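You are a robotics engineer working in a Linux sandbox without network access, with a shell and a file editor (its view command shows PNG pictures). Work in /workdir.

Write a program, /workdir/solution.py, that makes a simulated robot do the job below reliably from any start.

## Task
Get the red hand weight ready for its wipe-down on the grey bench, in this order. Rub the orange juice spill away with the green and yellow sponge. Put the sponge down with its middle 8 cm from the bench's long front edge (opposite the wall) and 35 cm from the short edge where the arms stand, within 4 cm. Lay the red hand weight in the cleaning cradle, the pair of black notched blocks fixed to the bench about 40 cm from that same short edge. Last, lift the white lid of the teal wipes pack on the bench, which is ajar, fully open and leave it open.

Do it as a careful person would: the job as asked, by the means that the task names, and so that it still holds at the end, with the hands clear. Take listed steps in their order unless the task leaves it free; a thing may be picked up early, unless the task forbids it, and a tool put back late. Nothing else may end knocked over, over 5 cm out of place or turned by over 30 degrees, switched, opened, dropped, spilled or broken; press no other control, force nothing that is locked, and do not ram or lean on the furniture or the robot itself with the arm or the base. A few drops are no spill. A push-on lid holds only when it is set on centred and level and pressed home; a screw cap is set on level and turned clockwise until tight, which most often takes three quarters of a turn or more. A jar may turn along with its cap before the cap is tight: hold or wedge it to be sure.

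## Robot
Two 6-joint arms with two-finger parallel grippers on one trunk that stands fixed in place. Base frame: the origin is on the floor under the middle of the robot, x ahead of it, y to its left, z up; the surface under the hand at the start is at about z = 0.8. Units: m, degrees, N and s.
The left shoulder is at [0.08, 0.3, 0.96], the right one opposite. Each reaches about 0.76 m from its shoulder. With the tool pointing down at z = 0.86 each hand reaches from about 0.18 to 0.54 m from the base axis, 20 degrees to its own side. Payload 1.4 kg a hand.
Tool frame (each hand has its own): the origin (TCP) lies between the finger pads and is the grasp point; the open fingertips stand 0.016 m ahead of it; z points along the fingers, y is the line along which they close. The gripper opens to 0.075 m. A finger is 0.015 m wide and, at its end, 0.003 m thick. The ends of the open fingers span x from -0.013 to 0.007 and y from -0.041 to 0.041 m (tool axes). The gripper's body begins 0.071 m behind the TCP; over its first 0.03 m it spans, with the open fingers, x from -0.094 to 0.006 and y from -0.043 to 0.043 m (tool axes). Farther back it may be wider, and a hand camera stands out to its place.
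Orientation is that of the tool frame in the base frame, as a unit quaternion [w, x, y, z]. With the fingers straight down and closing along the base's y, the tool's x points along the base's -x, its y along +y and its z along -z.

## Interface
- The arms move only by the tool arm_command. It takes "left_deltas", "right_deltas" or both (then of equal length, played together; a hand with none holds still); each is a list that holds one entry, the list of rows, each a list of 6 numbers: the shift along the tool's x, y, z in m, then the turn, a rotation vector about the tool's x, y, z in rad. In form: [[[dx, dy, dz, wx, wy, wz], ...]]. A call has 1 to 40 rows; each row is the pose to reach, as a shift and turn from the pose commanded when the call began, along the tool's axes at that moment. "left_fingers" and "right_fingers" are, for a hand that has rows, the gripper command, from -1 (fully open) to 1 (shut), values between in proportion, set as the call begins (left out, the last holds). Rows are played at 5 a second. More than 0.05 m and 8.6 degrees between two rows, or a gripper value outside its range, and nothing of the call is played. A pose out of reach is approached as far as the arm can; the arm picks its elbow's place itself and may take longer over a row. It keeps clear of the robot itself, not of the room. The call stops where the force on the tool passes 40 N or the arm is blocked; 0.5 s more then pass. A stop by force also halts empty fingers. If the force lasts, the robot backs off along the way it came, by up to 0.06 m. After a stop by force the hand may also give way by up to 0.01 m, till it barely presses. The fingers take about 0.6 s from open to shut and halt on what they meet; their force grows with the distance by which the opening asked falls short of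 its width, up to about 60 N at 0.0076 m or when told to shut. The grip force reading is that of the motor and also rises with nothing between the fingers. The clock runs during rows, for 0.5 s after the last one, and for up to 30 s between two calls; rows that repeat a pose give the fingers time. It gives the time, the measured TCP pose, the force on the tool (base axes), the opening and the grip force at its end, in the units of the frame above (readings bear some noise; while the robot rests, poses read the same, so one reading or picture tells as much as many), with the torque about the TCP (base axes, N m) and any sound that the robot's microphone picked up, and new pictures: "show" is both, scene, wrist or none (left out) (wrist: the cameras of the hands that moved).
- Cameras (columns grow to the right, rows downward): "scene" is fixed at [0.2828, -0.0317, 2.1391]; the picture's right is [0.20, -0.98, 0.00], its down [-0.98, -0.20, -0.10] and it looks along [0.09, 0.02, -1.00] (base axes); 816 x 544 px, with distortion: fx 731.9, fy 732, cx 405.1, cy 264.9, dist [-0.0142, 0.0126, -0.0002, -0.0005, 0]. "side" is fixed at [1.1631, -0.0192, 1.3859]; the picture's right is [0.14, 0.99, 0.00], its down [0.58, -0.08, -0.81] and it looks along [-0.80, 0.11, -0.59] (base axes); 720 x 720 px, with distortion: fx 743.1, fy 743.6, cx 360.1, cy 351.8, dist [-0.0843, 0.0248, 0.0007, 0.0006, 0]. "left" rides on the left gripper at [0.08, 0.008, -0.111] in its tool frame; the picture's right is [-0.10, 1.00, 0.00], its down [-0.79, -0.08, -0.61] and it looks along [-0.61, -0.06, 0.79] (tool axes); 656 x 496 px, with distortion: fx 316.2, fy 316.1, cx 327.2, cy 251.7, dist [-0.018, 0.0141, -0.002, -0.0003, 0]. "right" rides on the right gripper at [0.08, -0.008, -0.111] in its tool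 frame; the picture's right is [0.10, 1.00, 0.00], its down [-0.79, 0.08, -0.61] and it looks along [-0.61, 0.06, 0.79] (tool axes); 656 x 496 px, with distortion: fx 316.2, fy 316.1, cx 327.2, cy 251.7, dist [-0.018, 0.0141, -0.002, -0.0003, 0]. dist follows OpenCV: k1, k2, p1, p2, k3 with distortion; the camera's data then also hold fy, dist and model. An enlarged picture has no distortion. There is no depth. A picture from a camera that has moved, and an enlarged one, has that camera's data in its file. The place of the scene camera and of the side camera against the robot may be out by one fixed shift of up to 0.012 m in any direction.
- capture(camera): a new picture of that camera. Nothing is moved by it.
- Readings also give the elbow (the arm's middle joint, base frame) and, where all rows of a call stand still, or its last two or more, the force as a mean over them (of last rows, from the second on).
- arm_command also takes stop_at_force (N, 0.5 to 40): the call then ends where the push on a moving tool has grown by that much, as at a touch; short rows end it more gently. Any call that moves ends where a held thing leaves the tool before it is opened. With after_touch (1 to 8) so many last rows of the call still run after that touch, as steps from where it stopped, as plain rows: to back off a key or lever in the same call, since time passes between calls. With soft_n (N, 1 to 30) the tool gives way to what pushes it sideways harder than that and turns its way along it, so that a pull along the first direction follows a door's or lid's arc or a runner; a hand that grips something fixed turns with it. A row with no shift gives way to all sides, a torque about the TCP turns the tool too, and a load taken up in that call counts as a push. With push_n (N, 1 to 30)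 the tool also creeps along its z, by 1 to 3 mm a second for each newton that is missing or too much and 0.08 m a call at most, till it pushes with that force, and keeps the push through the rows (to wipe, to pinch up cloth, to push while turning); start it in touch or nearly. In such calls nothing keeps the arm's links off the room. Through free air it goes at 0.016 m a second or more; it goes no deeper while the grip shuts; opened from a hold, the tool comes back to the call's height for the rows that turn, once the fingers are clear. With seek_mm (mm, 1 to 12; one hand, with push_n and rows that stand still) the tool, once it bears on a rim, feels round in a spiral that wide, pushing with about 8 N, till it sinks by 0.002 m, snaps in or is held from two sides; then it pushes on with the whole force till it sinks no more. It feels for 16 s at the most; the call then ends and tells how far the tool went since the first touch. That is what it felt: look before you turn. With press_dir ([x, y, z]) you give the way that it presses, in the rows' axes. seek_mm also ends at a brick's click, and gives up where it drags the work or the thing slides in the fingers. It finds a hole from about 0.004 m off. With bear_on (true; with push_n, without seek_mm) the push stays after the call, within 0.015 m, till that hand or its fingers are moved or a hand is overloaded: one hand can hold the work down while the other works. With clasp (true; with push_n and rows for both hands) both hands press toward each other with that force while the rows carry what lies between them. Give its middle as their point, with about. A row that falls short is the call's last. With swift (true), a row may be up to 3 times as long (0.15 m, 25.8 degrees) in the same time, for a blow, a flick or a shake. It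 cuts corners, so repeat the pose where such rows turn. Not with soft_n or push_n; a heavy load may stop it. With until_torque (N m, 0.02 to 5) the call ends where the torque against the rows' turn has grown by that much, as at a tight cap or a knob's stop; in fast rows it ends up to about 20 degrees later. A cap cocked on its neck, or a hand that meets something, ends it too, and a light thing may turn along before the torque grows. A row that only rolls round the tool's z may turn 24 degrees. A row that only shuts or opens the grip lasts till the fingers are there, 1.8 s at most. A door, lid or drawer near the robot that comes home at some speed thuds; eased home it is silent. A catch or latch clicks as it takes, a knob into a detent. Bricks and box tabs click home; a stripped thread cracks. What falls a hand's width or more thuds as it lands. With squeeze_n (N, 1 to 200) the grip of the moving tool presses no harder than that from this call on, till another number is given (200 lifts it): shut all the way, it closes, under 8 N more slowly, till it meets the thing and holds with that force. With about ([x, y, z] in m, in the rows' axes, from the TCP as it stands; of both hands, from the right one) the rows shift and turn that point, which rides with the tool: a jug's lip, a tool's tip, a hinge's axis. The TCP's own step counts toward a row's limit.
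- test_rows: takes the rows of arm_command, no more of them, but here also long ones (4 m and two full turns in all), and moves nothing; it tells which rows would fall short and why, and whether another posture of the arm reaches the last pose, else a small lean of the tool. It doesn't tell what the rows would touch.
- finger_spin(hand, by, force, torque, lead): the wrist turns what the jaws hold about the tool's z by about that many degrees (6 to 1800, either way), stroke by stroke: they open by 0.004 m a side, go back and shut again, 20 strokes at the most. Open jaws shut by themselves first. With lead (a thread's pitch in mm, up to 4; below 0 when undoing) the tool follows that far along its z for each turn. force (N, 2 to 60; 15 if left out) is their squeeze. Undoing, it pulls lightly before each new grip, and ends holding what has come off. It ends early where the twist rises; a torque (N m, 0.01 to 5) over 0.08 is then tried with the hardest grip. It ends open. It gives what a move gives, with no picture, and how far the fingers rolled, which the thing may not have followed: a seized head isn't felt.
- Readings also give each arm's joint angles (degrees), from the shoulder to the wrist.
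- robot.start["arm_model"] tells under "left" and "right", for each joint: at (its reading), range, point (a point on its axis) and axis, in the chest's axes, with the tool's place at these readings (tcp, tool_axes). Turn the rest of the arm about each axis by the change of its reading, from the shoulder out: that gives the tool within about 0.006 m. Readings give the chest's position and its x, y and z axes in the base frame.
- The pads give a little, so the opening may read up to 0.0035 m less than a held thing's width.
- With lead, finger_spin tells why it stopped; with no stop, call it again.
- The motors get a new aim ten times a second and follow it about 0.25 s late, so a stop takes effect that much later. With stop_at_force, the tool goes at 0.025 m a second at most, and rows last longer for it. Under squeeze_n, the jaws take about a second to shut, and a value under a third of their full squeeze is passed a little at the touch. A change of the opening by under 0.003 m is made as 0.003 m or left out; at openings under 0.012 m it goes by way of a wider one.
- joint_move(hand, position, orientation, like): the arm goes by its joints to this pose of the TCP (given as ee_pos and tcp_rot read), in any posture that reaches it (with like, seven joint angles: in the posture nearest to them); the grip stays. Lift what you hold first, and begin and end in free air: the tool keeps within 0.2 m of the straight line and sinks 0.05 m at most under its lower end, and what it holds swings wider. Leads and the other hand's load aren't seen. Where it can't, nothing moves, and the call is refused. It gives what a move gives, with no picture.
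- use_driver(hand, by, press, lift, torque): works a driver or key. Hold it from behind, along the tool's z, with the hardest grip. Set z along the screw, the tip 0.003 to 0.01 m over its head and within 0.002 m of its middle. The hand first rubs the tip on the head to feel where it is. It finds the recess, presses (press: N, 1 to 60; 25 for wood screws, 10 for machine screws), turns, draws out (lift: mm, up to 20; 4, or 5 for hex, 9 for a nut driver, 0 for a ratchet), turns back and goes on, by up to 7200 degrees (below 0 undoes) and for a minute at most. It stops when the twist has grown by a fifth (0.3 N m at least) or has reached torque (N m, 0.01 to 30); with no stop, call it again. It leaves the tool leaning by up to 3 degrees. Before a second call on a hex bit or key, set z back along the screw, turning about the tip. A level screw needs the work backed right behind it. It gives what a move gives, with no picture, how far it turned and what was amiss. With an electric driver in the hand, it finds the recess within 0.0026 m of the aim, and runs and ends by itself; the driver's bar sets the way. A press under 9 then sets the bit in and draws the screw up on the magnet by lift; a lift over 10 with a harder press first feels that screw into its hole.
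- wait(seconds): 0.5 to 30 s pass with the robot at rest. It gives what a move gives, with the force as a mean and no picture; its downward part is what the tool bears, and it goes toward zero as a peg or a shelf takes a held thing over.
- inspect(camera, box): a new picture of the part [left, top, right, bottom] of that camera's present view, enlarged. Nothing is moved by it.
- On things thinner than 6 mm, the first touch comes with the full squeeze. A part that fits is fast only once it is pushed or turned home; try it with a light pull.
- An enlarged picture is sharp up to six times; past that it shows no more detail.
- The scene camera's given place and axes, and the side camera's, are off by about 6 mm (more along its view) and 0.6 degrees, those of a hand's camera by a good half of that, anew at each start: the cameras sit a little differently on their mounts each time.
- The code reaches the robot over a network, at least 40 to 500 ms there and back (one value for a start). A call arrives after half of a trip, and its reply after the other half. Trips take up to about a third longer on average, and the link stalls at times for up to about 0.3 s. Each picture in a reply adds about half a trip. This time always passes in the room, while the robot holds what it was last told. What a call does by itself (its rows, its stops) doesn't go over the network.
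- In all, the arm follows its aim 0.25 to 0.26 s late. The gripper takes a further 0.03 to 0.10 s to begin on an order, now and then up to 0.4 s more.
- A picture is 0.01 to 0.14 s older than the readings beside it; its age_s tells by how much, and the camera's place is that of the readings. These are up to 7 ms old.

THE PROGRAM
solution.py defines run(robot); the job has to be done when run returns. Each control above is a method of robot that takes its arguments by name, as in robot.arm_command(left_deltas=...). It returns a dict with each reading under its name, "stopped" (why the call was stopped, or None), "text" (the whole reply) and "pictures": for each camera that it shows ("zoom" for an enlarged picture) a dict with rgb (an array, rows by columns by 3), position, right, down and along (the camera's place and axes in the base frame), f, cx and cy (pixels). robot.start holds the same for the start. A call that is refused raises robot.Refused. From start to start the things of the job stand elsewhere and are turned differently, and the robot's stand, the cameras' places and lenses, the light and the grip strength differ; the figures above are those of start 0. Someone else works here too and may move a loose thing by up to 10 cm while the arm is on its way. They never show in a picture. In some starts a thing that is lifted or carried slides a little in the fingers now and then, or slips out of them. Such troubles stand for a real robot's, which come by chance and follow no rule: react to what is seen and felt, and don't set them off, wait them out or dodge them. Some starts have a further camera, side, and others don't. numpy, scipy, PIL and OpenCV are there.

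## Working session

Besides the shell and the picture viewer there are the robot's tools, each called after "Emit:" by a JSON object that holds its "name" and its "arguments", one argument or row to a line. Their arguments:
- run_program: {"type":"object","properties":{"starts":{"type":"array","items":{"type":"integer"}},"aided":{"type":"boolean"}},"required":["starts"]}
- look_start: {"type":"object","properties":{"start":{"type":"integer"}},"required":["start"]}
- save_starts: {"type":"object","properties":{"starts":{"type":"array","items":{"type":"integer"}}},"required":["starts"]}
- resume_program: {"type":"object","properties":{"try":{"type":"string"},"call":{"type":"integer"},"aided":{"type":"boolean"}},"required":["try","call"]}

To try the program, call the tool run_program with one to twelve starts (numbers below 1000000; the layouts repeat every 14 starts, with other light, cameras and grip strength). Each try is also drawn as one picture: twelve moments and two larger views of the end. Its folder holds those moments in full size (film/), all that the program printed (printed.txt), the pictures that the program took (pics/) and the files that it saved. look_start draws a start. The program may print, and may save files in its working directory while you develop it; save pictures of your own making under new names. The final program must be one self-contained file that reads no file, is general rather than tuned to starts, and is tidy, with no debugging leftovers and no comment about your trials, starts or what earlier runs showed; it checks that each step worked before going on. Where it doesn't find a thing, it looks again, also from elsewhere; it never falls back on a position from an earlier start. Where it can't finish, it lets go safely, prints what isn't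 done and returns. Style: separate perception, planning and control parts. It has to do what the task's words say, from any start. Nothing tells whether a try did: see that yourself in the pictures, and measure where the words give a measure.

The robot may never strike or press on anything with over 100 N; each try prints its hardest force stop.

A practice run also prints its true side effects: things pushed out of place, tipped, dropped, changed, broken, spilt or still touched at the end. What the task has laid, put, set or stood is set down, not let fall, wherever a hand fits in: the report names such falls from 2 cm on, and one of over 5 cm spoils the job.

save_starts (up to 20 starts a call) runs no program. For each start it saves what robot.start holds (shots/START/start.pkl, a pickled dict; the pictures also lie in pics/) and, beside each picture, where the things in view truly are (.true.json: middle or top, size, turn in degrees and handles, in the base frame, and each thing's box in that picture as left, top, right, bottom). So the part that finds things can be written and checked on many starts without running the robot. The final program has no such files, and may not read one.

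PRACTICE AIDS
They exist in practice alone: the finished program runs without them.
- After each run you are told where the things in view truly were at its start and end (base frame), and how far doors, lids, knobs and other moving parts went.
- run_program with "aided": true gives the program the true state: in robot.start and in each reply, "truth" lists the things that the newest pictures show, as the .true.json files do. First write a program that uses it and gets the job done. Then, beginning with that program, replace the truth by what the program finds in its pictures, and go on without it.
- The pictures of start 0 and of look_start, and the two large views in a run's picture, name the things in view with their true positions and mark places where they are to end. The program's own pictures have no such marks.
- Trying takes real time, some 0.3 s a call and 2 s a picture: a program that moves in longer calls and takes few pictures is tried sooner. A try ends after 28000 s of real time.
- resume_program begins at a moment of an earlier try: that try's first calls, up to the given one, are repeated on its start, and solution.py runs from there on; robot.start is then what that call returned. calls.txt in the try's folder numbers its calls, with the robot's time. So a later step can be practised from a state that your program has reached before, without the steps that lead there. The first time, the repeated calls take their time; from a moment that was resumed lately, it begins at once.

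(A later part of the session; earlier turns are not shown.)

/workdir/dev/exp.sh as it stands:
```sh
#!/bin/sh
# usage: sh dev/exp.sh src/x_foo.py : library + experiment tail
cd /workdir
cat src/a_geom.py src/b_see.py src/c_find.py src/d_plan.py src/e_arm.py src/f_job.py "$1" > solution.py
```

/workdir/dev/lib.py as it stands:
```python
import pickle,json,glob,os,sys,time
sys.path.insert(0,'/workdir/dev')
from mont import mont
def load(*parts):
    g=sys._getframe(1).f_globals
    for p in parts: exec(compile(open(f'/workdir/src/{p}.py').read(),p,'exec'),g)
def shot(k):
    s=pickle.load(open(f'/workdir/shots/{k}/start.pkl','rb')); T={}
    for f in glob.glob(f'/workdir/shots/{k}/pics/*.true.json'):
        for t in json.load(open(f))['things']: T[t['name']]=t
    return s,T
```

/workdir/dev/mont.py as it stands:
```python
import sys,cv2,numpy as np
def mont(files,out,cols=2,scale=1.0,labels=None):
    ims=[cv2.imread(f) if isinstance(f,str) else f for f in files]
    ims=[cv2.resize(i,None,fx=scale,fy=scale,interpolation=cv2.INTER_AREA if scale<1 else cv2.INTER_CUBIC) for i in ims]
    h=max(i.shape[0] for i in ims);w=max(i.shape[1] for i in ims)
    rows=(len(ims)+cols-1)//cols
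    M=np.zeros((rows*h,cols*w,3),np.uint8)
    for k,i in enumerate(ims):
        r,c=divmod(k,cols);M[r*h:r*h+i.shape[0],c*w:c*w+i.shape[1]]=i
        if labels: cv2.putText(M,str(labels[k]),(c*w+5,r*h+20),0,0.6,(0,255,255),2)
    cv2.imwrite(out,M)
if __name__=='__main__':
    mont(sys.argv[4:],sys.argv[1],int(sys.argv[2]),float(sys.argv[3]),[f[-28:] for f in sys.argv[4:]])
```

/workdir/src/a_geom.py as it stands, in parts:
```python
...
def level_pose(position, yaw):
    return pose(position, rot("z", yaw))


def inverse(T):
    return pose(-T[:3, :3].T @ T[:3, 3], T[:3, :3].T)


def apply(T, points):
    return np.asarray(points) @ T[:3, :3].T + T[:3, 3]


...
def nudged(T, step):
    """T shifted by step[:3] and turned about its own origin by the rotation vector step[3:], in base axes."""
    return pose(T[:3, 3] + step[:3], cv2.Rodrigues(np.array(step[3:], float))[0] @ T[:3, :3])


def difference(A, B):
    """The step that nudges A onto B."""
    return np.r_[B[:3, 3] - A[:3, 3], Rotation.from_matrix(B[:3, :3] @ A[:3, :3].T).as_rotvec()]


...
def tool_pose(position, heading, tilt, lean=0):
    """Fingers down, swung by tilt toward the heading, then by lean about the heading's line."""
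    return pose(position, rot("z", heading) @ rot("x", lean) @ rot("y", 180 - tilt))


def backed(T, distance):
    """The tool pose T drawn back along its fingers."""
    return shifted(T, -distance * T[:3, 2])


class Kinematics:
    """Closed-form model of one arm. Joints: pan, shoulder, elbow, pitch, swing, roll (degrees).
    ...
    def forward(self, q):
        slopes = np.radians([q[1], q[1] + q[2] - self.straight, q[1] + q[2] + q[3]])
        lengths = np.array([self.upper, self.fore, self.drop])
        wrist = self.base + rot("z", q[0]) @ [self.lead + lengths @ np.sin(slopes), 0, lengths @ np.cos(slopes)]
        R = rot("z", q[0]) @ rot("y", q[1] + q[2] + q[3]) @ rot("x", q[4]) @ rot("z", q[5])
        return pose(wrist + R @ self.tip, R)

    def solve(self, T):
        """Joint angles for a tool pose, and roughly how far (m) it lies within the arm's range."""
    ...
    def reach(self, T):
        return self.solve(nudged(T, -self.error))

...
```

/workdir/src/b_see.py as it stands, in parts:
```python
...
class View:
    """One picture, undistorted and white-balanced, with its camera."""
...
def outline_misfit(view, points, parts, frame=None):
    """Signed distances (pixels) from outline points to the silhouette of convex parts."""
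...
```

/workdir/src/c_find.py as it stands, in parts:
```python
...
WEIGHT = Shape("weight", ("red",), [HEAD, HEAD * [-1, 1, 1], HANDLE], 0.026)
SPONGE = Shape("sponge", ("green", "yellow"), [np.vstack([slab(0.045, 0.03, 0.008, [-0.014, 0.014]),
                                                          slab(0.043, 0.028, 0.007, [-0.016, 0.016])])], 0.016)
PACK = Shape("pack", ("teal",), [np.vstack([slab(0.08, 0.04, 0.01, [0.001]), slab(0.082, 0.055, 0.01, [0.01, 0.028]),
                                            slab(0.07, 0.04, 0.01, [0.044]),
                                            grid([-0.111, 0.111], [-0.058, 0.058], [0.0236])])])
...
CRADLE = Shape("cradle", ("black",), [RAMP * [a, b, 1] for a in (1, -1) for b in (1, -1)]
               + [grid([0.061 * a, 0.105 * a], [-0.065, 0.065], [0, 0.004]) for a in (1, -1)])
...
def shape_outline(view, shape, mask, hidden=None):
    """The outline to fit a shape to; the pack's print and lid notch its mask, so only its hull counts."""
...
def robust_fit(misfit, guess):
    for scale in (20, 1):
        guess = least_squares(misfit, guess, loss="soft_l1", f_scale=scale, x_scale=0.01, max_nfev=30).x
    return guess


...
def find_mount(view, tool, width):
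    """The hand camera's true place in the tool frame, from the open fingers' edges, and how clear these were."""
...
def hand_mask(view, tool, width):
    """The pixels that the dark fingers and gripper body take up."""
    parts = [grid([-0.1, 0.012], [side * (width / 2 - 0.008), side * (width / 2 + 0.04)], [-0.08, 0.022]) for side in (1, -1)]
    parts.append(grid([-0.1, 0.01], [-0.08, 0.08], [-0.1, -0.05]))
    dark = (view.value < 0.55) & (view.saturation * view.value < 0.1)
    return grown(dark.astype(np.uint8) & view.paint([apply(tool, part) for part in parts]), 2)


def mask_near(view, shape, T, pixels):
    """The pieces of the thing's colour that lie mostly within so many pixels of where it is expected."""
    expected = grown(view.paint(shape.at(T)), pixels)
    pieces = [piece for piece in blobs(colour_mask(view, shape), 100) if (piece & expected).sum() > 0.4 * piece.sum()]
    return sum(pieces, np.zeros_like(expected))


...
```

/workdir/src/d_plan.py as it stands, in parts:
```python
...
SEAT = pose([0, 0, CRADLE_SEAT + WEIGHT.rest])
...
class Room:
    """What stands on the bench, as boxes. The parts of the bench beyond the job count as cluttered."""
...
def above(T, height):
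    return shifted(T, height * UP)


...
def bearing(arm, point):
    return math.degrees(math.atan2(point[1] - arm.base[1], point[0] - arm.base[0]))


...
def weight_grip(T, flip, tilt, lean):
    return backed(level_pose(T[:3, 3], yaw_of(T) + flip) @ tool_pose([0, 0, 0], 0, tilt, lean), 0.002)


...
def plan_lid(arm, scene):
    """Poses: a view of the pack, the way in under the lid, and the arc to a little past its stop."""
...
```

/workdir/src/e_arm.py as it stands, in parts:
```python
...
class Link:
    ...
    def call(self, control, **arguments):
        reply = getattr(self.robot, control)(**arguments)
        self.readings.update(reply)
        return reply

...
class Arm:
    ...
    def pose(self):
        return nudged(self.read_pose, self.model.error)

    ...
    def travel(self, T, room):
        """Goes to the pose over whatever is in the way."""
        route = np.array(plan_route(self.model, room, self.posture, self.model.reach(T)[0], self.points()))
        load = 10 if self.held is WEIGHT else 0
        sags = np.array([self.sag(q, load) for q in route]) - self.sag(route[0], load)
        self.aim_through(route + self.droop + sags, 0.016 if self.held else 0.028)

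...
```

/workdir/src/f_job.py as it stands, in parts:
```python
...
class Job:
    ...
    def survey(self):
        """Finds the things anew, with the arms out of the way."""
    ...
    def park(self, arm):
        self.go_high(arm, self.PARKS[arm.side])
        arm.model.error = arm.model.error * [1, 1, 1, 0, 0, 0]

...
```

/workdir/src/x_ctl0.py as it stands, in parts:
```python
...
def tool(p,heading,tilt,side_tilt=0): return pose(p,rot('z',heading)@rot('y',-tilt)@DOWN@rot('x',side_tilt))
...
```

View /workdir/dev/m1.png

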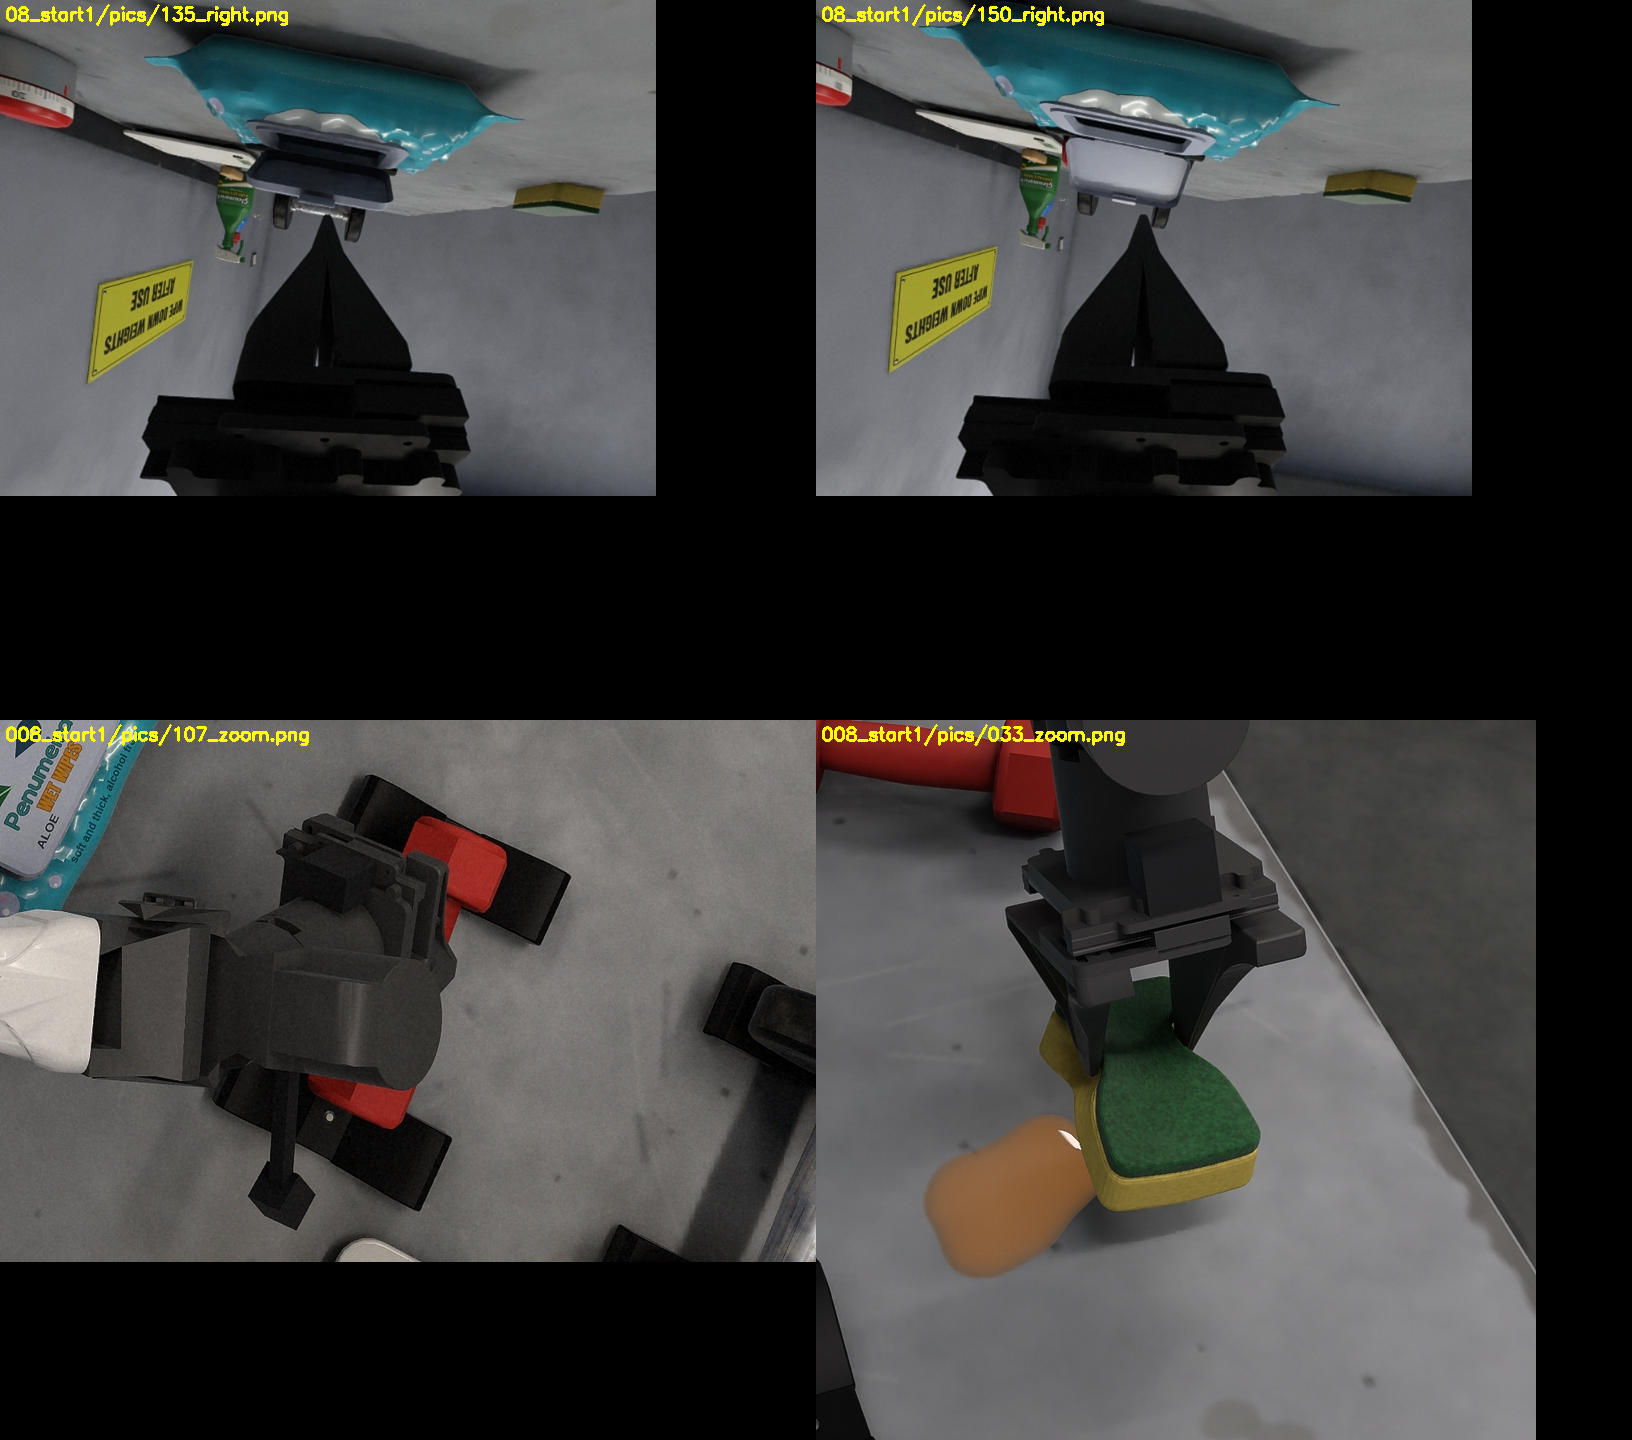

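```bash
cd /workdir && cat > src/x_e6.py <<'E'

import pickle, time
def run(robot):
    t0 = time.time()
    job = Job(robot)
    for arm in (job.left, job.right): job.park(arm)
    job.survey()
    sc = job.scene; LOG = []
    W, S, P, C = sc.things[WEIGHT], sc.things[SPONGE], sc.things[PACK], sc.cradle
    def visit(arm, T):
        if arm.model.reach(T)[1] < 0.008: print('skip'); return
        arm.travel(T, Room(sc))
        r = job.link.call('capture', camera=arm.side)
        LOG.append(dict(side=arm.side, read=arm.read_pose, width=arm.width, picture=r['pictures'][arm.side], truth=r.get('truth')))
    def at(arm, thing, dz, turn, tilt, back=0.0):
        p = thing[:3, 3]
        return backed(tool_pose([p[0], p[1], 0.8 + dz], bearing(arm.model, p) + turn, tilt), back)
    a = job.left
    for T in (at(a, S, .09, 0, 30), at(a, S, .09, 45, 25), at(a, S, .09, -45, 25), at(a, W, .11, 0, 5), at(a, W, .11, 60, 15), at(a, W, .11, -60, 15), at(a, W, .08, 0, 40, .03), at(a, P, .14, 0, 30)):
        visit(a, T)
    job.park(a)
    a = job.right
    for T in (at(a, W, .10, 0, 35), at(a, W, .10, 40, 35), at(a, W, .10, -40, 35), plan_lid(a.model, sc).poses[0], at(a, P, .14, 0, 10), at(a, P, .14, -35, 35), at(a, P, .14, 50, 30),
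              above(weight_grip(C @ SEAT, 0, 20, 45), .07), above(weight_grip(C @ SEAT, 0, 20, -45), .07), at(a, C, .09, 0, 50)):
        visit(a, T)
    pickle.dump(dict(log=LOG, start={k: v for k, v in robot.start.items()}, scene={k.name: v for k, v in sc.things.items()} | dict(cradle=C)), open('log.pkl', 'wb'))
    print('real', time.time() - t0)
E
sh dev/exp.sh src/x_e6.py
```

```text
(no output)
```

Emit:
{"name": "run_program", "arguments": {
  "starts": [1,3,13],
  "aided": true
}}

```text
start 1: the program ran to its end; ended at 81 s after 36 calls; force stops 0; side effects: sponge was laid on the spill, not wiped over it; picture: runs/013_start1/film.png
truly, at the start (base frame, m): sponge middle [0.555, 0.287, 0.816]; cleaning bench top top [0.98, -0.04, 0.8], turned 90.0 degrees; hand weight middle [0.352, 0.177, 0.826], turned 151.0 degrees; right cleaning cradle top [0.68, -0.06, 0.804], turned 90.0 degrees; bench wipes pack lid middle [0.437, -0.045, 0.873], turned to 30.0 degrees (shut 0.0, open 150.0); dial middle [0.48, -0.33, 0.848], turned to 0.3 degrees (shut 0.0, open 355.0); kitchen timer middle [0.48, -0.33, 0.817], turned -180.0 degrees; paper cup middle [0.36, -0.33, 0.856], turned 90.0 degrees; kitchen scale tare button middle [0.745, -0.214, 0.819], slid to -0.0 (shut 0.0, open 0.002); wipes pack middle [0.43, -0.045, 0.823], turned 180.0 degrees; kitchen scale middle [0.8, -0.3, 0.809], turned 180.0 degrees
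truly, at the end (base frame, m): sponge middle [0.555, 0.287, 0.816]; cleaning bench top top [0.98, -0.04, 0.8], turned 90.0 degrees; hand weight middle [0.352, 0.177, 0.826], turned 151.0 degrees; right cleaning cradle top [0.68, -0.06, 0.804], turned 90.0 degrees; bench wipes pack lid middle [0.437, -0.045, 0.873], turned to 30.0 degrees (shut 0.0, open 150.0); kitchen scale tare button middle [0.745, -0.214, 0.819], slid to -0.0 (shut 0.0, open 0.002); short five kilo dumbbell middle [0.92, -0.06, 0.872], turned 180.0 degrees; wet wipe middle [0.43, -0.045, 0.834], its own corners [[0.448, 0.035, 0.833], [0.412, 0.035, 0.834], [0.412, -0.125, 0.834], [0.448, -0.125, 0.833]], 39% lying open; wipes pack middle [0.43, -0.045, 0.823], turned 180.0 degrees; kitchen scale middle [0.8, -0.3, 0.809], turned 180.0 degrees; dial middle [0.48, -0.33, 0.848], turned to 0.3 degrees (shut 0.0, open 355.0); kitchen timer middle [0.48, -0.33, 0.817], turned -180.0 degrees; nail brush middle [0.99, -0.3, 0.817], turned -180.0 degrees; paper cup middle [0.36, -0.33, 0.856], turned 90.0 degrees
truly, parts that move: bench wipes pack lid turns from 0 (shut) to 150 (open) degrees: 30 at the start, 30 to 30 on the way, 30 at the end; dial turns from 0 (shut) to 355 (open) degrees: 0.3 at the start, 0.3 to 0.3 on the way, 0.3 at the end; kitchen scale tare button slides from 0 (shut) to 2 (open) mm: -0 at the start, -0 to -0 on the way, -0 at the end; right bench drawer slides from 0 (shut) to 360 (open) mm: 0 at the start, 0 to 0 on the way, 0 at the end
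skip
skip
real 155.62803387641907

start 3: the program ran to its end; ended at 66 s after 34 calls; force stops 0; side effects: sponge was laid on the spill, not wiped over it; picture: runs/013_start3/film.png
truly, at the start (base frame, m): sponge middle [0.618, 0.23, 0.816]; hand weight middle [0.376, 0.136, 0.826], turned -28.0 degrees; right cleaning cradle top [0.68, -0.11, 0.804], turned 90.0 degrees; bench wipes pack lid middle [0.437, -0.095, 0.873], turned to 30.0 degrees (shut 0.0, open 150.0); dial middle [0.48, -0.38, 0.848], turned to 0.0 degrees (shut 0.0, open 355.0); kitchen timer middle [0.48, -0.38, 0.817], turned -180.0 degrees; paper cup middle [0.36, -0.38, 0.856], turned 90.0 degrees; wet wipe middle [0.43, -0.095, 0.834], its own corners [[0.448, -0.015, 0.833], [0.412, -0.015, 0.834], [0.412, -0.175, 0.834], [0.448, -0.175, 0.833]], 39% lying open; wipes pack middle [0.43, -0.095, 0.823], turned 180.0 degrees; kitchen scale tare button middle [0.745, -0.264, 0.819], slid to -0.0 (shut 0.0, open 0.002); kitchen scale middle [0.8, -0.35, 0.809], turned 180.0 degrees; right bench drawer middle [0.577, 0.12, 0.66], slid to 0.0 (shut 0.0, open 0.36)
truly, at the end (base frame, m): sponge middle [0.618, 0.23, 0.816]; cleaning bench top top [0.98, -0.09, 0.8], turned 90.0 degrees; hand weight middle [0.376, 0.136, 0.826], turned -28.0 degrees; right cleaning cradle top [0.68, -0.11, 0.804], turned 90.0 degrees; bench wipes pack lid middle [0.437, -0.095, 0.873], turned to 30.0 degrees (shut 0.0, open 150.0); kitchen scale tare button middle [0.745, -0.264, 0.819], slid to -0.0 (shut 0.0, open 0.002); wet wipe middle [0.43, -0.095, 0.834], its own corners [[0.448, -0.015, 0.833], [0.412, -0.015, 0.834], [0.412, -0.175, 0.834], [0.448, -0.175,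 0.833]], 39% lying open; wipes pack middle [0.43, -0.095, 0.823], turned 180.0 degrees; short five kilo dumbbell middle [0.92, -0.11, 0.872], turned 180.0 degrees; kitchen scale middle [0.8, -0.35, 0.809], turned 180.0 degrees; dial middle [0.48, -0.38, 0.848], turned to 0.0 degrees (shut 0.0, open 355.0); kitchen timer middle [0.48, -0.38, 0.817], turned -180.0 degrees; right bench drawer middle [0.577, 0.12, 0.66], slid to 0.0 (shut 0.0, open 0.36); paper cup middle [0.36, -0.38, 0.856], turned 90.0 degrees; nail brush middle [0.99, -0.35, 0.817], turned -180.0 degrees
truly, parts that move: bench wipes pack lid turns from 0 (shut) to 150 (open) degrees: 30 at the start, 30 to 30 on the way, 30 at the end; dial turns from 0 (shut) to 355 (open) degrees: 0 at the start, 0 to 0 on the way, 0 at the end; kitchen scale tare button slides from 0 (shut) to 2 (open) mm: -0 at the start, -0 to -0 on the way, -0 at the end; right bench drawer slides from 0 (shut) to 360 (open) mm: 0 at the start, 0 to 0 on the way, 0 at the end
skip
skip
skip
real 139.04122114181519

start 13: the program ran to its end; ended at 73 s after 32 calls; force stops 0; side effects: sponge was laid on the spill, not wiped over it; picture: runs/013_start13/film.png
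truly, at the start (base frame, m): sponge middle [0.616, 0.161, 0.816]; hand weight middle [0.385, 0.142, 0.826], turned -161.0 degrees; right cleaning cradle top [0.68, -0.16, 0.804], turned 90.0 degrees; bench wipes pack lid middle [0.437, -0.145, 0.873], turned to 30.0 degrees (shut 0.0, open 150.0); paper cup middle [0.36, -0.43, 0.856], turned 90.0 degrees; dial middle [0.48, -0.43, 0.848], turned to 0.0 degrees (shut 0.0, open 355.0); wet wipe middle [0.43, -0.145, 0.834], its own corners [[0.448, -0.065, 0.833], [0.412, -0.065, 0.834], [0.412, -0.225, 0.834], [0.448, -0.225, 0.833]], 39% lying open; kitchen timer middle [0.48, -0.43, 0.817], turned -180.0 degrees; wipes pack middle [0.43, -0.145, 0.823], turned 180.0 degrees; kitchen scale tare button middle [0.745, -0.314, 0.819], slid to -0.0 (shut 0.0, open 0.002); right bench drawer middle [0.577, 0.07, 0.66], slid to 0.0 (shut 0.0, open 0.36); kitchen scale middle [0.8, -0.4, 0.809], turned 180.0 degrees
truly, at the end (base frame, m): sponge middle [0.616, 0.161, 0.816]; cleaning bench top top [0.98, -0.14, 0.8], turned 90.0 degrees; hand weight middle [0.334, 0.129, 0.826], turned -168.0 degrees; right cleaning cradle top [0.68, -0.16, 0.804], turned 90.0 degrees; bench wipes pack lid middle [0.437, -0.145, 0.873], turned to 30.0 degrees (shut 0.0, open 150.0); kitchen scale tare button middle [0.745, -0.314, 0.819], slid to -0.0 (shut 0.0, open 0.002); short five kilo dumbbell middle [0.92, -0.16, 0.872], turned 180.0 degrees; wet wipe middle [0.43, -0.145, 0.834], its own corners [[0.448, -0.065, 0.833], [0.412, -0.065, 0.834], [0.412, -0.225, 0.834], [0.448, -0.225, 0.833]], 39% lying open; wipes pack middle [0.43, -0.145, 0.823], turned 180.0 degrees; kitchen scale middle [0.8, -0.4, 0.809], turned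 180.0 degrees; dial middle [0.48, -0.43, 0.848], turned to 0.0 degrees (shut 0.0, open 355.0); kitchen timer middle [0.48, -0.43, 0.817], turned -180.0 degrees; nail brush middle [0.99, -0.4, 0.817], turned -180.0 degrees; paper cup middle [0.36, -0.43, 0.856], turned 90.0 degrees
truly, parts that move: bench wipes pack lid turns from 0 (shut) to 150 (open) degrees: 30 at the start, 30 to 30 on the way, 30 at the end; dial turns from 0 (shut) to 355 (open) degrees: 0 at the start, 0 to 0 on the way, 0 at the end; kitchen scale tare button slides from 0 (shut) to 2 (open) mm: -0 at the start, -0 to -0 on the way, -0 at the end; right bench drawer slides from 0 (shut) to 360 (open) mm: 0 at the start, 0 to 0 on the way, 0 at the end
skip
skip
skip
skip
real 144.73016119003296
```

```bash
cd /workdir && cat > dev/calib.py <<'E'
import sys,pickle; sys.path.insert(0,'dev')
from lib import *
load('a_geom','b_see','c_find')
np.set_printoptions(precision=1,suppress=True,linewidth=220)
def truths(tr,T):
    for t in tr or []:
        n=t['name']
        if n=='hand weight': T[WEIGHT]=level_pose(t['centre'],t['yaw']+90)
        if n=='wipes pack': T[PACK]=level_pose([*t['centre'][:2],0.8],t['yaw']-90)
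        if n=='right cleaning cradle': T[CRADLE]=level_pose([*t['top'][:2],0.8],90)
        if n=='sponge':
            c=np.array(t['corners']); e=[c[1]-c[0],c[2]-c[1]]; e=max(e,key=np.linalg.norm)
            T[SPONGE]=level_pose(t['centre'],math.degrees(math.atan2(e[1],e[0])))
    return T
OUT={}
for run in sys.argv[1:]:
    D=pickle.load(open(run+'/log.pkl','rb')); st=D['start']; print(run)
    T=truths(st['truth'],{}); mounts={}; OUT[run]=[]
    print({k.name:(D['scene'][k.name][:3,3]-v[:3,3])*1000 for k,v in T.items()})
    for e in D['log']:
        v=View(e['picture']); m,c=find_mount(v,e['read'],e['width'])
        if c>mounts.get(e['side'],(0,0))[1]: mounts[e['side']]=(m,c)
    ims=[]
    for e in D['log']:
        truths(e['truth'],T)
        K=Kinematics(st,e['side']); v=View(e['picture']); mount=mounts[e['side']][0]; tool=e['read']; v.frame=tool@mount
        hid=hand_mask(v,tool,e['width']); obs=[]
        for s,P in T.items():
            c=apply(inverse(v.frame),P[:3,3])
            if s is CRADLE or c[2]<0.05 or c[2]>0.4: continue
            p=shape_outline(v,s,mask_near(v,s,P,40),hid)
            if len(p)>40: obs.append((p,s.at(P),s))
        if not obs: print('none'); continue
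        spread=np.array([.02,.02,.02,.1,.1,.1])
        f=lambda x:np.concatenate([outline_misfit(v,p,parts,nudged(tool,x)@mount) for p,parts,s in obs])
        x=robust_fit(lambda x:np.r_[f(x),x/spread],np.zeros(6))
        q=K.solve(tool)[0]
        print(e['side'][0],q.round(),'err mm',x[:3]*1000,'deg',np.degrees(x[3:]),'dq',K.solve(nudged(tool,x))[0]-q,[s.name[0] for _,_,s in obs],'%.1f'%np.percentile(abs(f(x)),70))
        OUT[run].append(dict(side=e['side'],q=q,tool=tool,mount=mount,obs=[(p,parts,s.name) for p,parts,s in obs],focal=v.focal,centre=v.centre,x=x))
pickle.dump(OUT,open('dev/calib.pkl','wb'))
E
python3 dev/calib.py runs/013_start1 runs/013_start3 runs/013_start13 | sed 's/  */ /g'
```

```text
runs/013_start1
{'sponge': array([ 3.8, 10.8, 0. ]), 'weight': array([3.3, 7.1, 0. ]), 'cradle': array([5.5, 7.7, 0. ]), 'pack': array([4.6, 5.2, 0. ])}
l [-0. 34. 83. 33. -0. -1.] err mm [ 1.4 -0.3 -4.9] deg [ 2. -2.7 -1.4] dq [-0.7 -1.6 4.6 -5.7 -1.4 1.7] ['s'] 0.7
l [ -3. 44. 64. 54. -18. -44.] err mm [ 0.5 3.3 -3.8] deg [ 0.9 -0.9 -1.6] dq [ 0.1 -1.1 3.2 -3.5 -0.3 2.1] ['s'] 0.6
l [ 2. 45. 64. 54. 17. 44.] err mm [ 1.7 -4.6 -5.8] deg [ 1.4 -2.4 -2.5] dq [-0.9 -1.7 4.5 -4.7 -0.8 2. ] ['s', 'p'] 0.9
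l [-21. 17. 100. 58. 1. 1.] err mm [-0.3 5.1 4.9] deg [-0.1 -2.3 -3.4] dq [ 0.1 -2.7 2.2 -1.7 -0.4 3.6] ['s', 'w'] 0.7
l [-21. 9. 110. 53. -12. -59.] err mm [-2.5 -2.1 5.1] deg [ 2.3 -1.1 -2.7] dq [-1.9 -0.8 -0.2 0.6 -2.5 1.1] ['s', 'w', 'p'] 1.8
l [-22. 9. 110. 54. 12. 58.] err mm [4.8 1.8 4.3] deg [ 2. -2.1 -2.4] dq [-0.8 -0.4 -0.4 0.1 -2.4 2. ] ['w'] 0.6
l [-22. -18. 143. 14. 1. 0.] err mm [-3. 4.1 3.9] deg [ 2.2 -2.3 -1.4] dq [-0.8 -2.5 1.4 -0.2 -1.8 2.3] ['s', 'w', 'p'] 1.7
l [-42. 35. 70. 44. -0. -0.] err mm [-23.6 -2.2 -13.7] deg [ -3.5 -17.6 -1.4] dq [ -5.8 -14.1 31.9 -33. -10.5 2.7] ['p'] 1.3
r [59. 46. 61. 38. -0. 1.] err mm [ 6. -14.2 -11.4] deg [-3.2 0.1 2.2] dq [-1.2 0.7 0.3 1.8 -0.5 -3.7] ['s', 'w'] 1.1
r [ 55. 55. 44. 53. -23. -38.] err mm [ 4.8 -12. -9.5] deg [-3.7 -1. 1.9] dq [-0.4 2.4 -3.6 5. 1.6 -3.7] ['s', 'w'] 1.2
r [62. 56. 42. 55. 23. 38.] err mm [ 5.9 -14.5 -11.9] deg [-3.9 0.5 2.7] dq [-1.1 0.1 2. -0.1 -0.4 -4.3] ['s', 'w'] 0.8
r [ 61. 4. 133. 4. 47. 42.] err mm [ 6.9 -5.4 -13.2] deg [-4.9 0.5 1.7] dq [-1.1 2.9 -0. -2.2 -0.2 -5.2] ['s', 'w', 'p'] 0.9
r [34. 46. 49. 76. 1. 0.] err mm [ -4.5 -11.6 5.4] deg [-2.8 0.9 2. ] dq [-0.1 0.2 -1.4 3.6 1.4 -2.3] ['w'] 0.8
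r [39. 23. 88. 40. 21. 34.] err mm [ 6.3 -2.6 12. ] deg [-5.7 4.3 2.7] dq [ -0.4 6.2 -13.2 12.6 0.3 -3.7] ['s'] 0.4
r [ 30. 30. 77. 54. -23. -50.] err mm [51.4 -5.9 36.3] deg [-7.8 1.8 11.2] dq [ -2. 30.7 -63.2 43.6 2.9 -15.3] ['w'] 1.3
none
runs/013_start3
{'sponge': array([-7.3, 1.7, 0. ]), 'weight': array([-8.8, 3.6, 0. ]), 'cradle': array([-12.5, -0.5, 0. ]), 'pack': array([-11.2, 0.3, 0. ])}
l [-7. 49. 57. 44. 0. -1.] err mm [ 1.5 2.4 -10. ] deg [ 0.9 -1.7 -2.6] dq [ 0.2 -1.3 5.1 -5.3 0.5 3. ] ['s'] 0.6
l [-27. 24. 92. 59. 0. 0.] err mm [1.2 3.5 4.1] deg [ 1.3 1.8 -3.6] dq [ 0.1 1.7 -3.2 3.6 -0.1 3.7] ['s', 'w', 'p'] 1.7
l [-28. 16. 101. 56. -13. -59.] err mm [-1.6 -0.4 4.8] deg [ 1.6 3.6 -3.3] dq [-0.1 2.9 -5. 5.3 0.6 3.2] ['w', 'p'] 1.1
l [-28. 15. 102. 55. 12. 58.] err mm [3.8 5. 2.7] deg [-0.2 0.6 -3.2] dq [ 1.2 0.8 -1.7 2.4 1. 4.5] ['w'] 0.6
l [-27. -10. 137. 12. 1. 1.] err mm [-4.5 5.5 -0.2] deg [ 2.3 -0.3 -3.3] dq [ 0.3 -1. 0.4 1.5 0.7 4.2] ['s', 'w', 'p'] 1.6
none
r [55. 38. 76. 31. 0. 0.] err mm [-4.8 2.9 2.4] deg [ 1.4 -2.7 2.2] dq [ 0.9 -2.4 4.4 -4.7 0.4 -1.9] ['s', 'w'] 0.8
r [ 51. 45. 63. 45. -23. -39.] err mm [-3.6 5.2 2.2] deg [ 2.3 -3.1 0.9] dq [ 0.9 -3.2 6.1 -6.4 0.9 -0.5] ['s', 'w'] 0.9
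r [59. 45. 62. 45. 23. 38.] err mm [-7. 4.8 3.8] deg [ 0.8 -1.6 1.4] dq [ 1.2 -1.9 3.1 -3. 0.7 -0.7] ['w'] 0.8
r [ 57. -7. 143. 3. 46. 40.] err mm [-8.1 -5.4 -2. ] deg [ 1.9 -4.2 4.7] dq [ 0.8 -5. 9.2 -12.7 -1. -6.5] ['w', 'p'] 2.3
r [30. 32. 72. 67. 1. 1.] err mm [-3.2 -0.9 2.4] deg [ 1.3 -2.2 1.9] dq [ 0.2 -3.6 4.9 -4. -0.3 -1.7] ['w'] 0.7
r [ 34. 14. 100. 37. 21. 34.] err mm [ 11.3 15.7 -13.3] deg [ 1.3 -3.4 2.1] dq [ 1.1 1.5 2.7 -8.2 0.2 -1.5] ['s'] 0.5
r [ 25. 21. 91. 51. -23. -51.] err mm [ 2.1 -4.7 0.3] deg [ 1.8 -1.6 1.7] dq [-1.3 -1.4 2.3 -2. -1.9 -2.8] ['w', 'p'] 1.1
none
none
runs/013_start13
{'sponge': array([ 2.9, -1.5, 0. ]), 'weight': array([ 2.8, -1.1, 0. ]), 'cradle': array([ 1.9, -2.2, 0. ]), 'pack': array([ 2.6, -3.1, 0. ])}
l [-14. 57. 42. 52. 0. 0.] err mm [ 3. 0.4 -3.1] deg [-5.2 -0.7 2.6] dq [ 1.4 -2.3 5.7 -5.4 3.6 -3.5] ['s'] 0.5
l [-26. 28. 87. 60. 0. 0.] err mm [-4.6 -0.4 4.1] deg [-3.2 -1.6 4.4] dq [ 0.9 -3.9 4.5 -3.6 1.8 -3.7] ['w'] 0.7
l [-26. 19. 96. 57. -13. -59.] err mm [-1.1 -6.4 4.5] deg [-2.4 -1.7 4. ] dq [-0.3 -1.9 1.6 -1.3 0.8 -4.6] ['s', 'w'] 0.9
l [-26. 19. 97. 56. 12. 58.] err mm [-3.7 4.1 5.2] deg [-2.6 0.2 4.5] dq [ 1.5 -2.4 2.1 -1.5 1.9 -3.5] ['s', 'w'] 1.1
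l [-26. -5. 133. 12. 0. 1.] err mm [-7.3 -0.3 7.7] deg [-4.5 -0.4 2. ] dq [ 1. -3.7 2.7 -1.3 2.3 -3.3] ['s', 'w', 'p'] 0.9
r [53. 41. 70. 34. -0. 0.] err mm [ 2.5 -9.2 -6.4] deg [-1.8 -0.3 1.3] dq [-0.6 -0.1 1.1 0.2 -0. -2.3] ['s', 'w'] 1.4
r [ 49. 50. 54. 49. -23. -39.] err mm [ 1.9 -8.7 -4.8] deg [-1.5 -0.6 0.4] dq [-0.4 -0.5 1.4 0.3 1. -1.4] ['s', 'w'] 0.9
r [57. 49. 55. 48. 23. 38.] err mm [-0.2 -8.1 -5.6] deg [-2.6 0.1 0.6] dq [-0.1 0.3 0.3 1.1 0.9 -1.4] ['s', 'w', 'p'] 1.1
r [ 46. -17. 152. -4. 37. 29.] err mm [ 7.1 2.1 -4.6] deg [-2.5 2.9 -0.5] dq [-1. 4.4 -4.2 3.6 -0.6 -0.1] ['p'] 0.7
r [22. 30. 75. 65. 1. 0.] err mm [-8.3 -6.8 28.5] deg [-4.6 -0.2 0.4] dq [ 1.4 -0.7 -5.2 7.5 4.4 0.2] ['w'] 0.5
r [ 27. 12. 103. 37. 21. 34.] err mm [ 3. -5. 3.] deg [-1.1 2.6 1.7] dq [-1.2 1.8 -3.7 3.8 -1.6 -2.7] ['s'] 0.3
r [ 17. 18. 94. 50. -24. -51.] err mm [-5.4 18.2 -5.9] deg [-4.7 -1. -0.6] dq [ 5.1 0.5 0.2 -1.5 6.3 4.2] ['p'] 0.7
none
none
```

```bash
cd /workdir && cat > dev/calib2.py <<'E'
import sys,pickle; sys.path.insert(0,'dev')
from lib import *
load('a_geom','b_see','c_find')
np.set_printoptions(precision=1,suppress=True,linewidth=220)
O=pickle.load(open('dev/calib.pkl','rb'))
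st,_=shot(1)
for run,E in O.items():
  for side in('left','right'):
    K=Kinematics(st,side); es=[e for e in E if e['side']==side and np.linalg.norm(e['x'][:3])<0.022 and (len(e['obs'])>1 or abs(e['q'][2]-100)>4 or side=='left')]
    def views(e):
        v=View.__new__(View); v.focal,v.centre=e['focal'],e['centre']; return v
    def true(e,x):
        return e['tool']@inverse(K.forward(e['q']))@K.forward(e['q']+x[:6])@pose(x[6:9]*0.001,cv2.Rodrigues(np.radians(x[9:12]))[0])
    def f(x,es):
        return np.concatenate([outline_misfit(views(e),p[::3],parts,true(e,x)@e['mount'])*(0.3 if n=='pack' else 1) for e in es for p,parts,n in e['obs']])
    for name,sp in(('joints',[3]*6+[.5]*3+[.3]*3),('joints+tool',[3]*6+[5]*3+[.5]*3)):
        x=np.zeros(12)
        for sc in (20,1): x=least_squares(lambda x:np.r_[f(x,es),x/sp],x,loss='soft_l1',f_scale=sc).x
        print(run,side,name,x,'px %.2f'%np.percentile(abs(f(x,es)),70))
        if name=='joints':
          for e in es:
            d=difference(e['tool'],true(e,x)); print('    ',e['q'].round(),'model',d[:3]*1000,np.degrees(d[3:]),'resid',(e['x']-d)[:3]*1000,np.degrees((e['x']-d)[3:]),'px %.1f'%np.percentile(abs(f(x,[e])),70))
E
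python3 dev/calib2.py | sed 's/  */ /g'
```

```text
runs/013_start1 left joints [-1.2 0.6 -0.3 -0.4 -2.1 2.1 1. 0.3 -3.7 -0.4 -0.9 -0. ] px 2.48
 [-0. 34. 83. 33. -0. -1.] model [-0.3 -2. 0.1] [ 3.2 -1. -1.8] resid [ 1.7 1.8 -5. ] [-1.1 -1.7 0.4] px 3.9
 [ -3. 44. 64. 54. -18. -44.] model [-0.9 -4.5 0.5] [ 3.5 0. -2.2] resid [ 1.4 7.8 -4.3] [-2.6 -0.9 0.6] px 3.7
 [ 2. 45. 64. 54. 17. 44.] model [ 1.9 -0.9 -0.8] [ 2.2 -1.5 -2.3] resid [-0.2 -3.8 -5. ] [-0.8 -0.9 -0.2] px 3.1
 [-21. 17. 100. 58. 1. 1.] model [2. 0.8 1.5] [ 2.1 -1.9 -3. ] resid [-2.3 4.3 3.4] [-2.2 -0.5 -0.4] px 1.5
 [-21. 9. 110. 53. -12. -59.] model [-0.1 -0.8 1.6] [ 3.1 -1. -2.8] resid [-2.4 -1.2 3.5] [-0.8 -0.1 0.1] px 2.1
 [-22. 9. 110. 54. 12. 58.] model [4.3 0.8 1.9] [ 1.2 -1.8 -2.9] resid [0.6 1. 2.5] [ 0.8 -0.3 0.4] px 1.4
 [-22. -18. 143. 14. 1. 0.] model [0.2 2. 2.1] [ 2.6 -2.1 -1.2] resid [-3.2 2. 1.9] [-0.5 -0.2 -0.3] px 2.0
runs/013_start1 left joints+tool [-1.2 0.6 -0.3 -0.4 -2.1 2.1 1.1 0.4 -3.8 -0.4 -0.9 0. ] px 2.45
runs/013_start1 right joints [-1.2 0.7 1.2 0.9 -0.3 -3.4 -1.3 0.3 -4.1 -0.8 -0.1 -0.1] px 1.59
 [59. 46. 61. 38. -0. 1.] model [ 5.9 -15.7 -10.7] [-2.7 0.6 2.3] resid [ 0.2 1.5 -0.7] [-0.5 -0.5 -0.1] px 1.6
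 [ 55. 55. 44. 53. -23. -38.] model [ 6.8 -13.8 -9.8] [-1.8 0.6 2.3] resid [-2.1 1.8 0.2] [-1.9 -1.6 -0.3] px 1.9
 [62. 56. 42. 55. 23. 38.] model [ 5. -15.8 -9.8] [-3.4 1.1 2.3] resid [ 1. 1.3 -2. ] [-0.5 -0.6 0.4] px 1.3
 [ 61. 4. 133. 4. 47. 42.] model [ -3. -15.9 -8.8] [-4.7 1.5 1.6] resid [ 9.9 10.5 -4.4] [-0.3 -1.1 0.2] px 1.4
 [34. 46. 49. 76. 1. 0.] model [ -0.1 -13.2 -5.5] [-0.9 2.6 2.4] resid [-4.4 1.6 10.9] [-1.9 -1.6 -0.4] px 1.0
 [39. 23. 88. 40. 21. 34.] model [ -3.5 -15.1 -8.6] [-2.7 2.3 2.3] resid [ 9.8 12.5 20.6] [-3.1 2. 0.4] px 2.8
runs/013_start1 right joints+tool [-1.2 0.7 1.2 0.8 -0.3 -3.4 -1.5 0.3 -4.5 -0.9 -0.1 -0.1] px 1.60
runs/013_start3 left joints [-0. -0.2 1.6 -1.6 0. 3.4 0.1 0.5 -6.5 0.4 0.7 -0.1] px 1.63
 [-7. 49. 57. 44. 0. -1.] model [-2.9 3.3 0.7] [ 1.4 0.3 -3.1] resid [ 4.5 -1. -10.7] [-0.5 -2. 0.5] px 5.7
 [-27. 24. 92. 59. 0. 0.] model [-0.3 3.5 1. ] [ 0.1 0.5 -3.4] resid [ 1.5 -0. 3.1] [ 1.2 1.3 -0.2] px 1.4
 [-28. 16. 101. 56. -13. -59.] model [-4.4 2.3 0.9] [-0.1 0.7 -3.3] resid [ 2.8 -2.7 4. ] [1.7 2.9 0.1] px 1.1
 [-28. 15. 102. 55. 12. 58.] model [1.6 2.3 0.9] [ 0.6 -0.6 -3.3] resid [2.2 2.7 1.9] [-0.8 1.2 0.1] px 1.3
 [-27. -10. 137. 12. 1. 1.] model [-4.6 5.8 -0.2] [ 1.9 -0.5 -2.8] resid [ 0.1 -0.3 0. ] [ 0.4 0.1 -0.5] px 1.3
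runs/013_start3 left joints+tool [-0. -0.2 1.6 -1.6 -0. 3.2 0.1 0.8 -6.7 0.5 0.7 0.1] px 1.64
runs/013_start3 right joints [ 1. -0.7 1.1 -2.2 0.4 -1.4 3.4 -0.3 -4.9 0.2 -0.5 0.1] px 1.75
 [55. 38. 76. 31. 0. 0.] model [-6.4 2.2 5.7] [ 1.1 -2.4 1.7] resid [ 1.6 0.8 -3.3] [ 0.2 -0.3 0.5] px 1.6
 [ 51. 45. 63. 45. -23. -39.] model [-1.8 2.6 5.1] [ 1.7 -2.3 1.7] resid [-1.8 2.6 -2.9] [ 0.6 -0.7 -0.9] px 2.1
 [59. 45. 62. 45. 23. 38.] model [-9.3 5.4 5.5] [ 0.6 -2. 1.7] resid [ 2.3 -0.6 -1.6] [ 0.3 0.4 -0.3] px 1.7
 [ 57. -7. 143. 3. 46. 40.] model [-8.3 3. 1.8] [ 0.1 -1.7 1.2] resid [ 0.2 -8.4 -3.8] [ 1.8 -2.5 3.5] px 2.7
 [30. 32. 72. 67. 1. 1.] model [-1.9 4. 4.4] [ 0.4 -2.4 2.2] resid [-1.2 -5. -2. ] [ 0.9 0.2 -0.3] px 1.1
 [ 25. 21. 91. 51. -23. -51.] model [1.1 1.2 3.5] [ 0.7 -2.7 1.9] resid [ 1. -5.9 -3.2] [ 1.1 1.1 -0.2] px 1.4
runs/013_start3 right joints+tool [ 1. -0.7 1.2 -2.3 0.5 -1.3 3.3 -0.5 -5.5 0.2 -0.5 -0. ] px 1.73
runs/013_start13 left joints [ 0.2 -0.4 -0.9 0.5 0.8 -4.1 7.3 0.6 -2.2 0.3 -1.8 -0.2] px 2.59
 [-14. 57. 42. 52. 0. 0.] model [-6.2 -1.8 6.5] [-3.6 -1.8 3.4] resid [ 9.1 2.2 -9.6] [-1.6 1.2 -0.8] px 6.2
 [-26. 28. 87. 60. 0. 0.] model [-5.6 -1.7 7.6] [-2.4 -1.7 4.3] resid [ 1. 1.2 -3.5] [-0.8 0.1 0. ] px 2.2
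 [-26. 19. 96. 57. -13. -59.] model [-2.2 -9. 6.7] [-1.1 -2.6 4.2] resid [ 1.2 2.6 -2.2] [-1.3 0.9 -0.1] px 2.1
 [-26. 19. 97. 56. 12. 58.] model [-1.4 5. 6.5] [-3.1 0.8 4.1] resid [-2.3 -0.9 -1.3] [ 0.5 -0.6 0.4] px 1.8
 [-26. -5. 133. 12. 0. 1.] model [-4.7 -2.1 3.8] [-4.4 -0.8 2.8] resid [-2.6 1.8 3.9] [-0.2 0.4 -0.8] px 2.9
runs/013_start13 left joints+tool [ 0.1 -0.3 -1. 0.5 0.7 -4.2 7.4 0.9 -2.8 0.4 -1.9 -0.1] px 2.58
runs/013_start13 right joints [-0.5 0.9 -1.7 2.5 0.2 -1.6 3.9 0.6 1. 0.5 -0.3 -0.1] px 1.53
 [53. 41. 70. 34. -0. 0.] model [ 1.4 -8.7 -5.6] [-2. -0.3 0.5] resid [ 1.1 -0.5 -0.8] [0.3 0. 0.8] px 2.2
 [ 49. 50. 54. 49. -23. -39.] model [ 2.6 -9.3 -5.4] [-1. -0.3 0.5] resid [-0.7 0.6 0.7] [-0.5 -0.4 -0.2] px 1.8
 [57. 49. 55. 48. 23. 38.] model [-0.2 -8.3 -5.2] [-2.8 0.2 0.5] resid [ 0. 0.2 -0.4] [ 0.1 -0.1 0.1] px 1.1
 [ 46. -17. 152. -4. 37. 29.] model [ 0.5 -3.5 -3.8] [-3. 0.8 -0.1] resid [ 6.6 5.6 -0.8] [ 0.6 2.1 -0.4] px 1.0
 [ 17. 18. 94. 50. -24. -51.] model [-1.5 -7.8 -2.3] [-0.7 0.4 0.7] resid [-4. 26. -3.6] [-4. -1.4 -1.3] px 0.8
runs/013_start13 right joints+tool [-0.5 0.1 -3.2 4.3 0.2 -1.7 11.2 1. 12.6 0.4 0.1 -0. ] px 1.29
```

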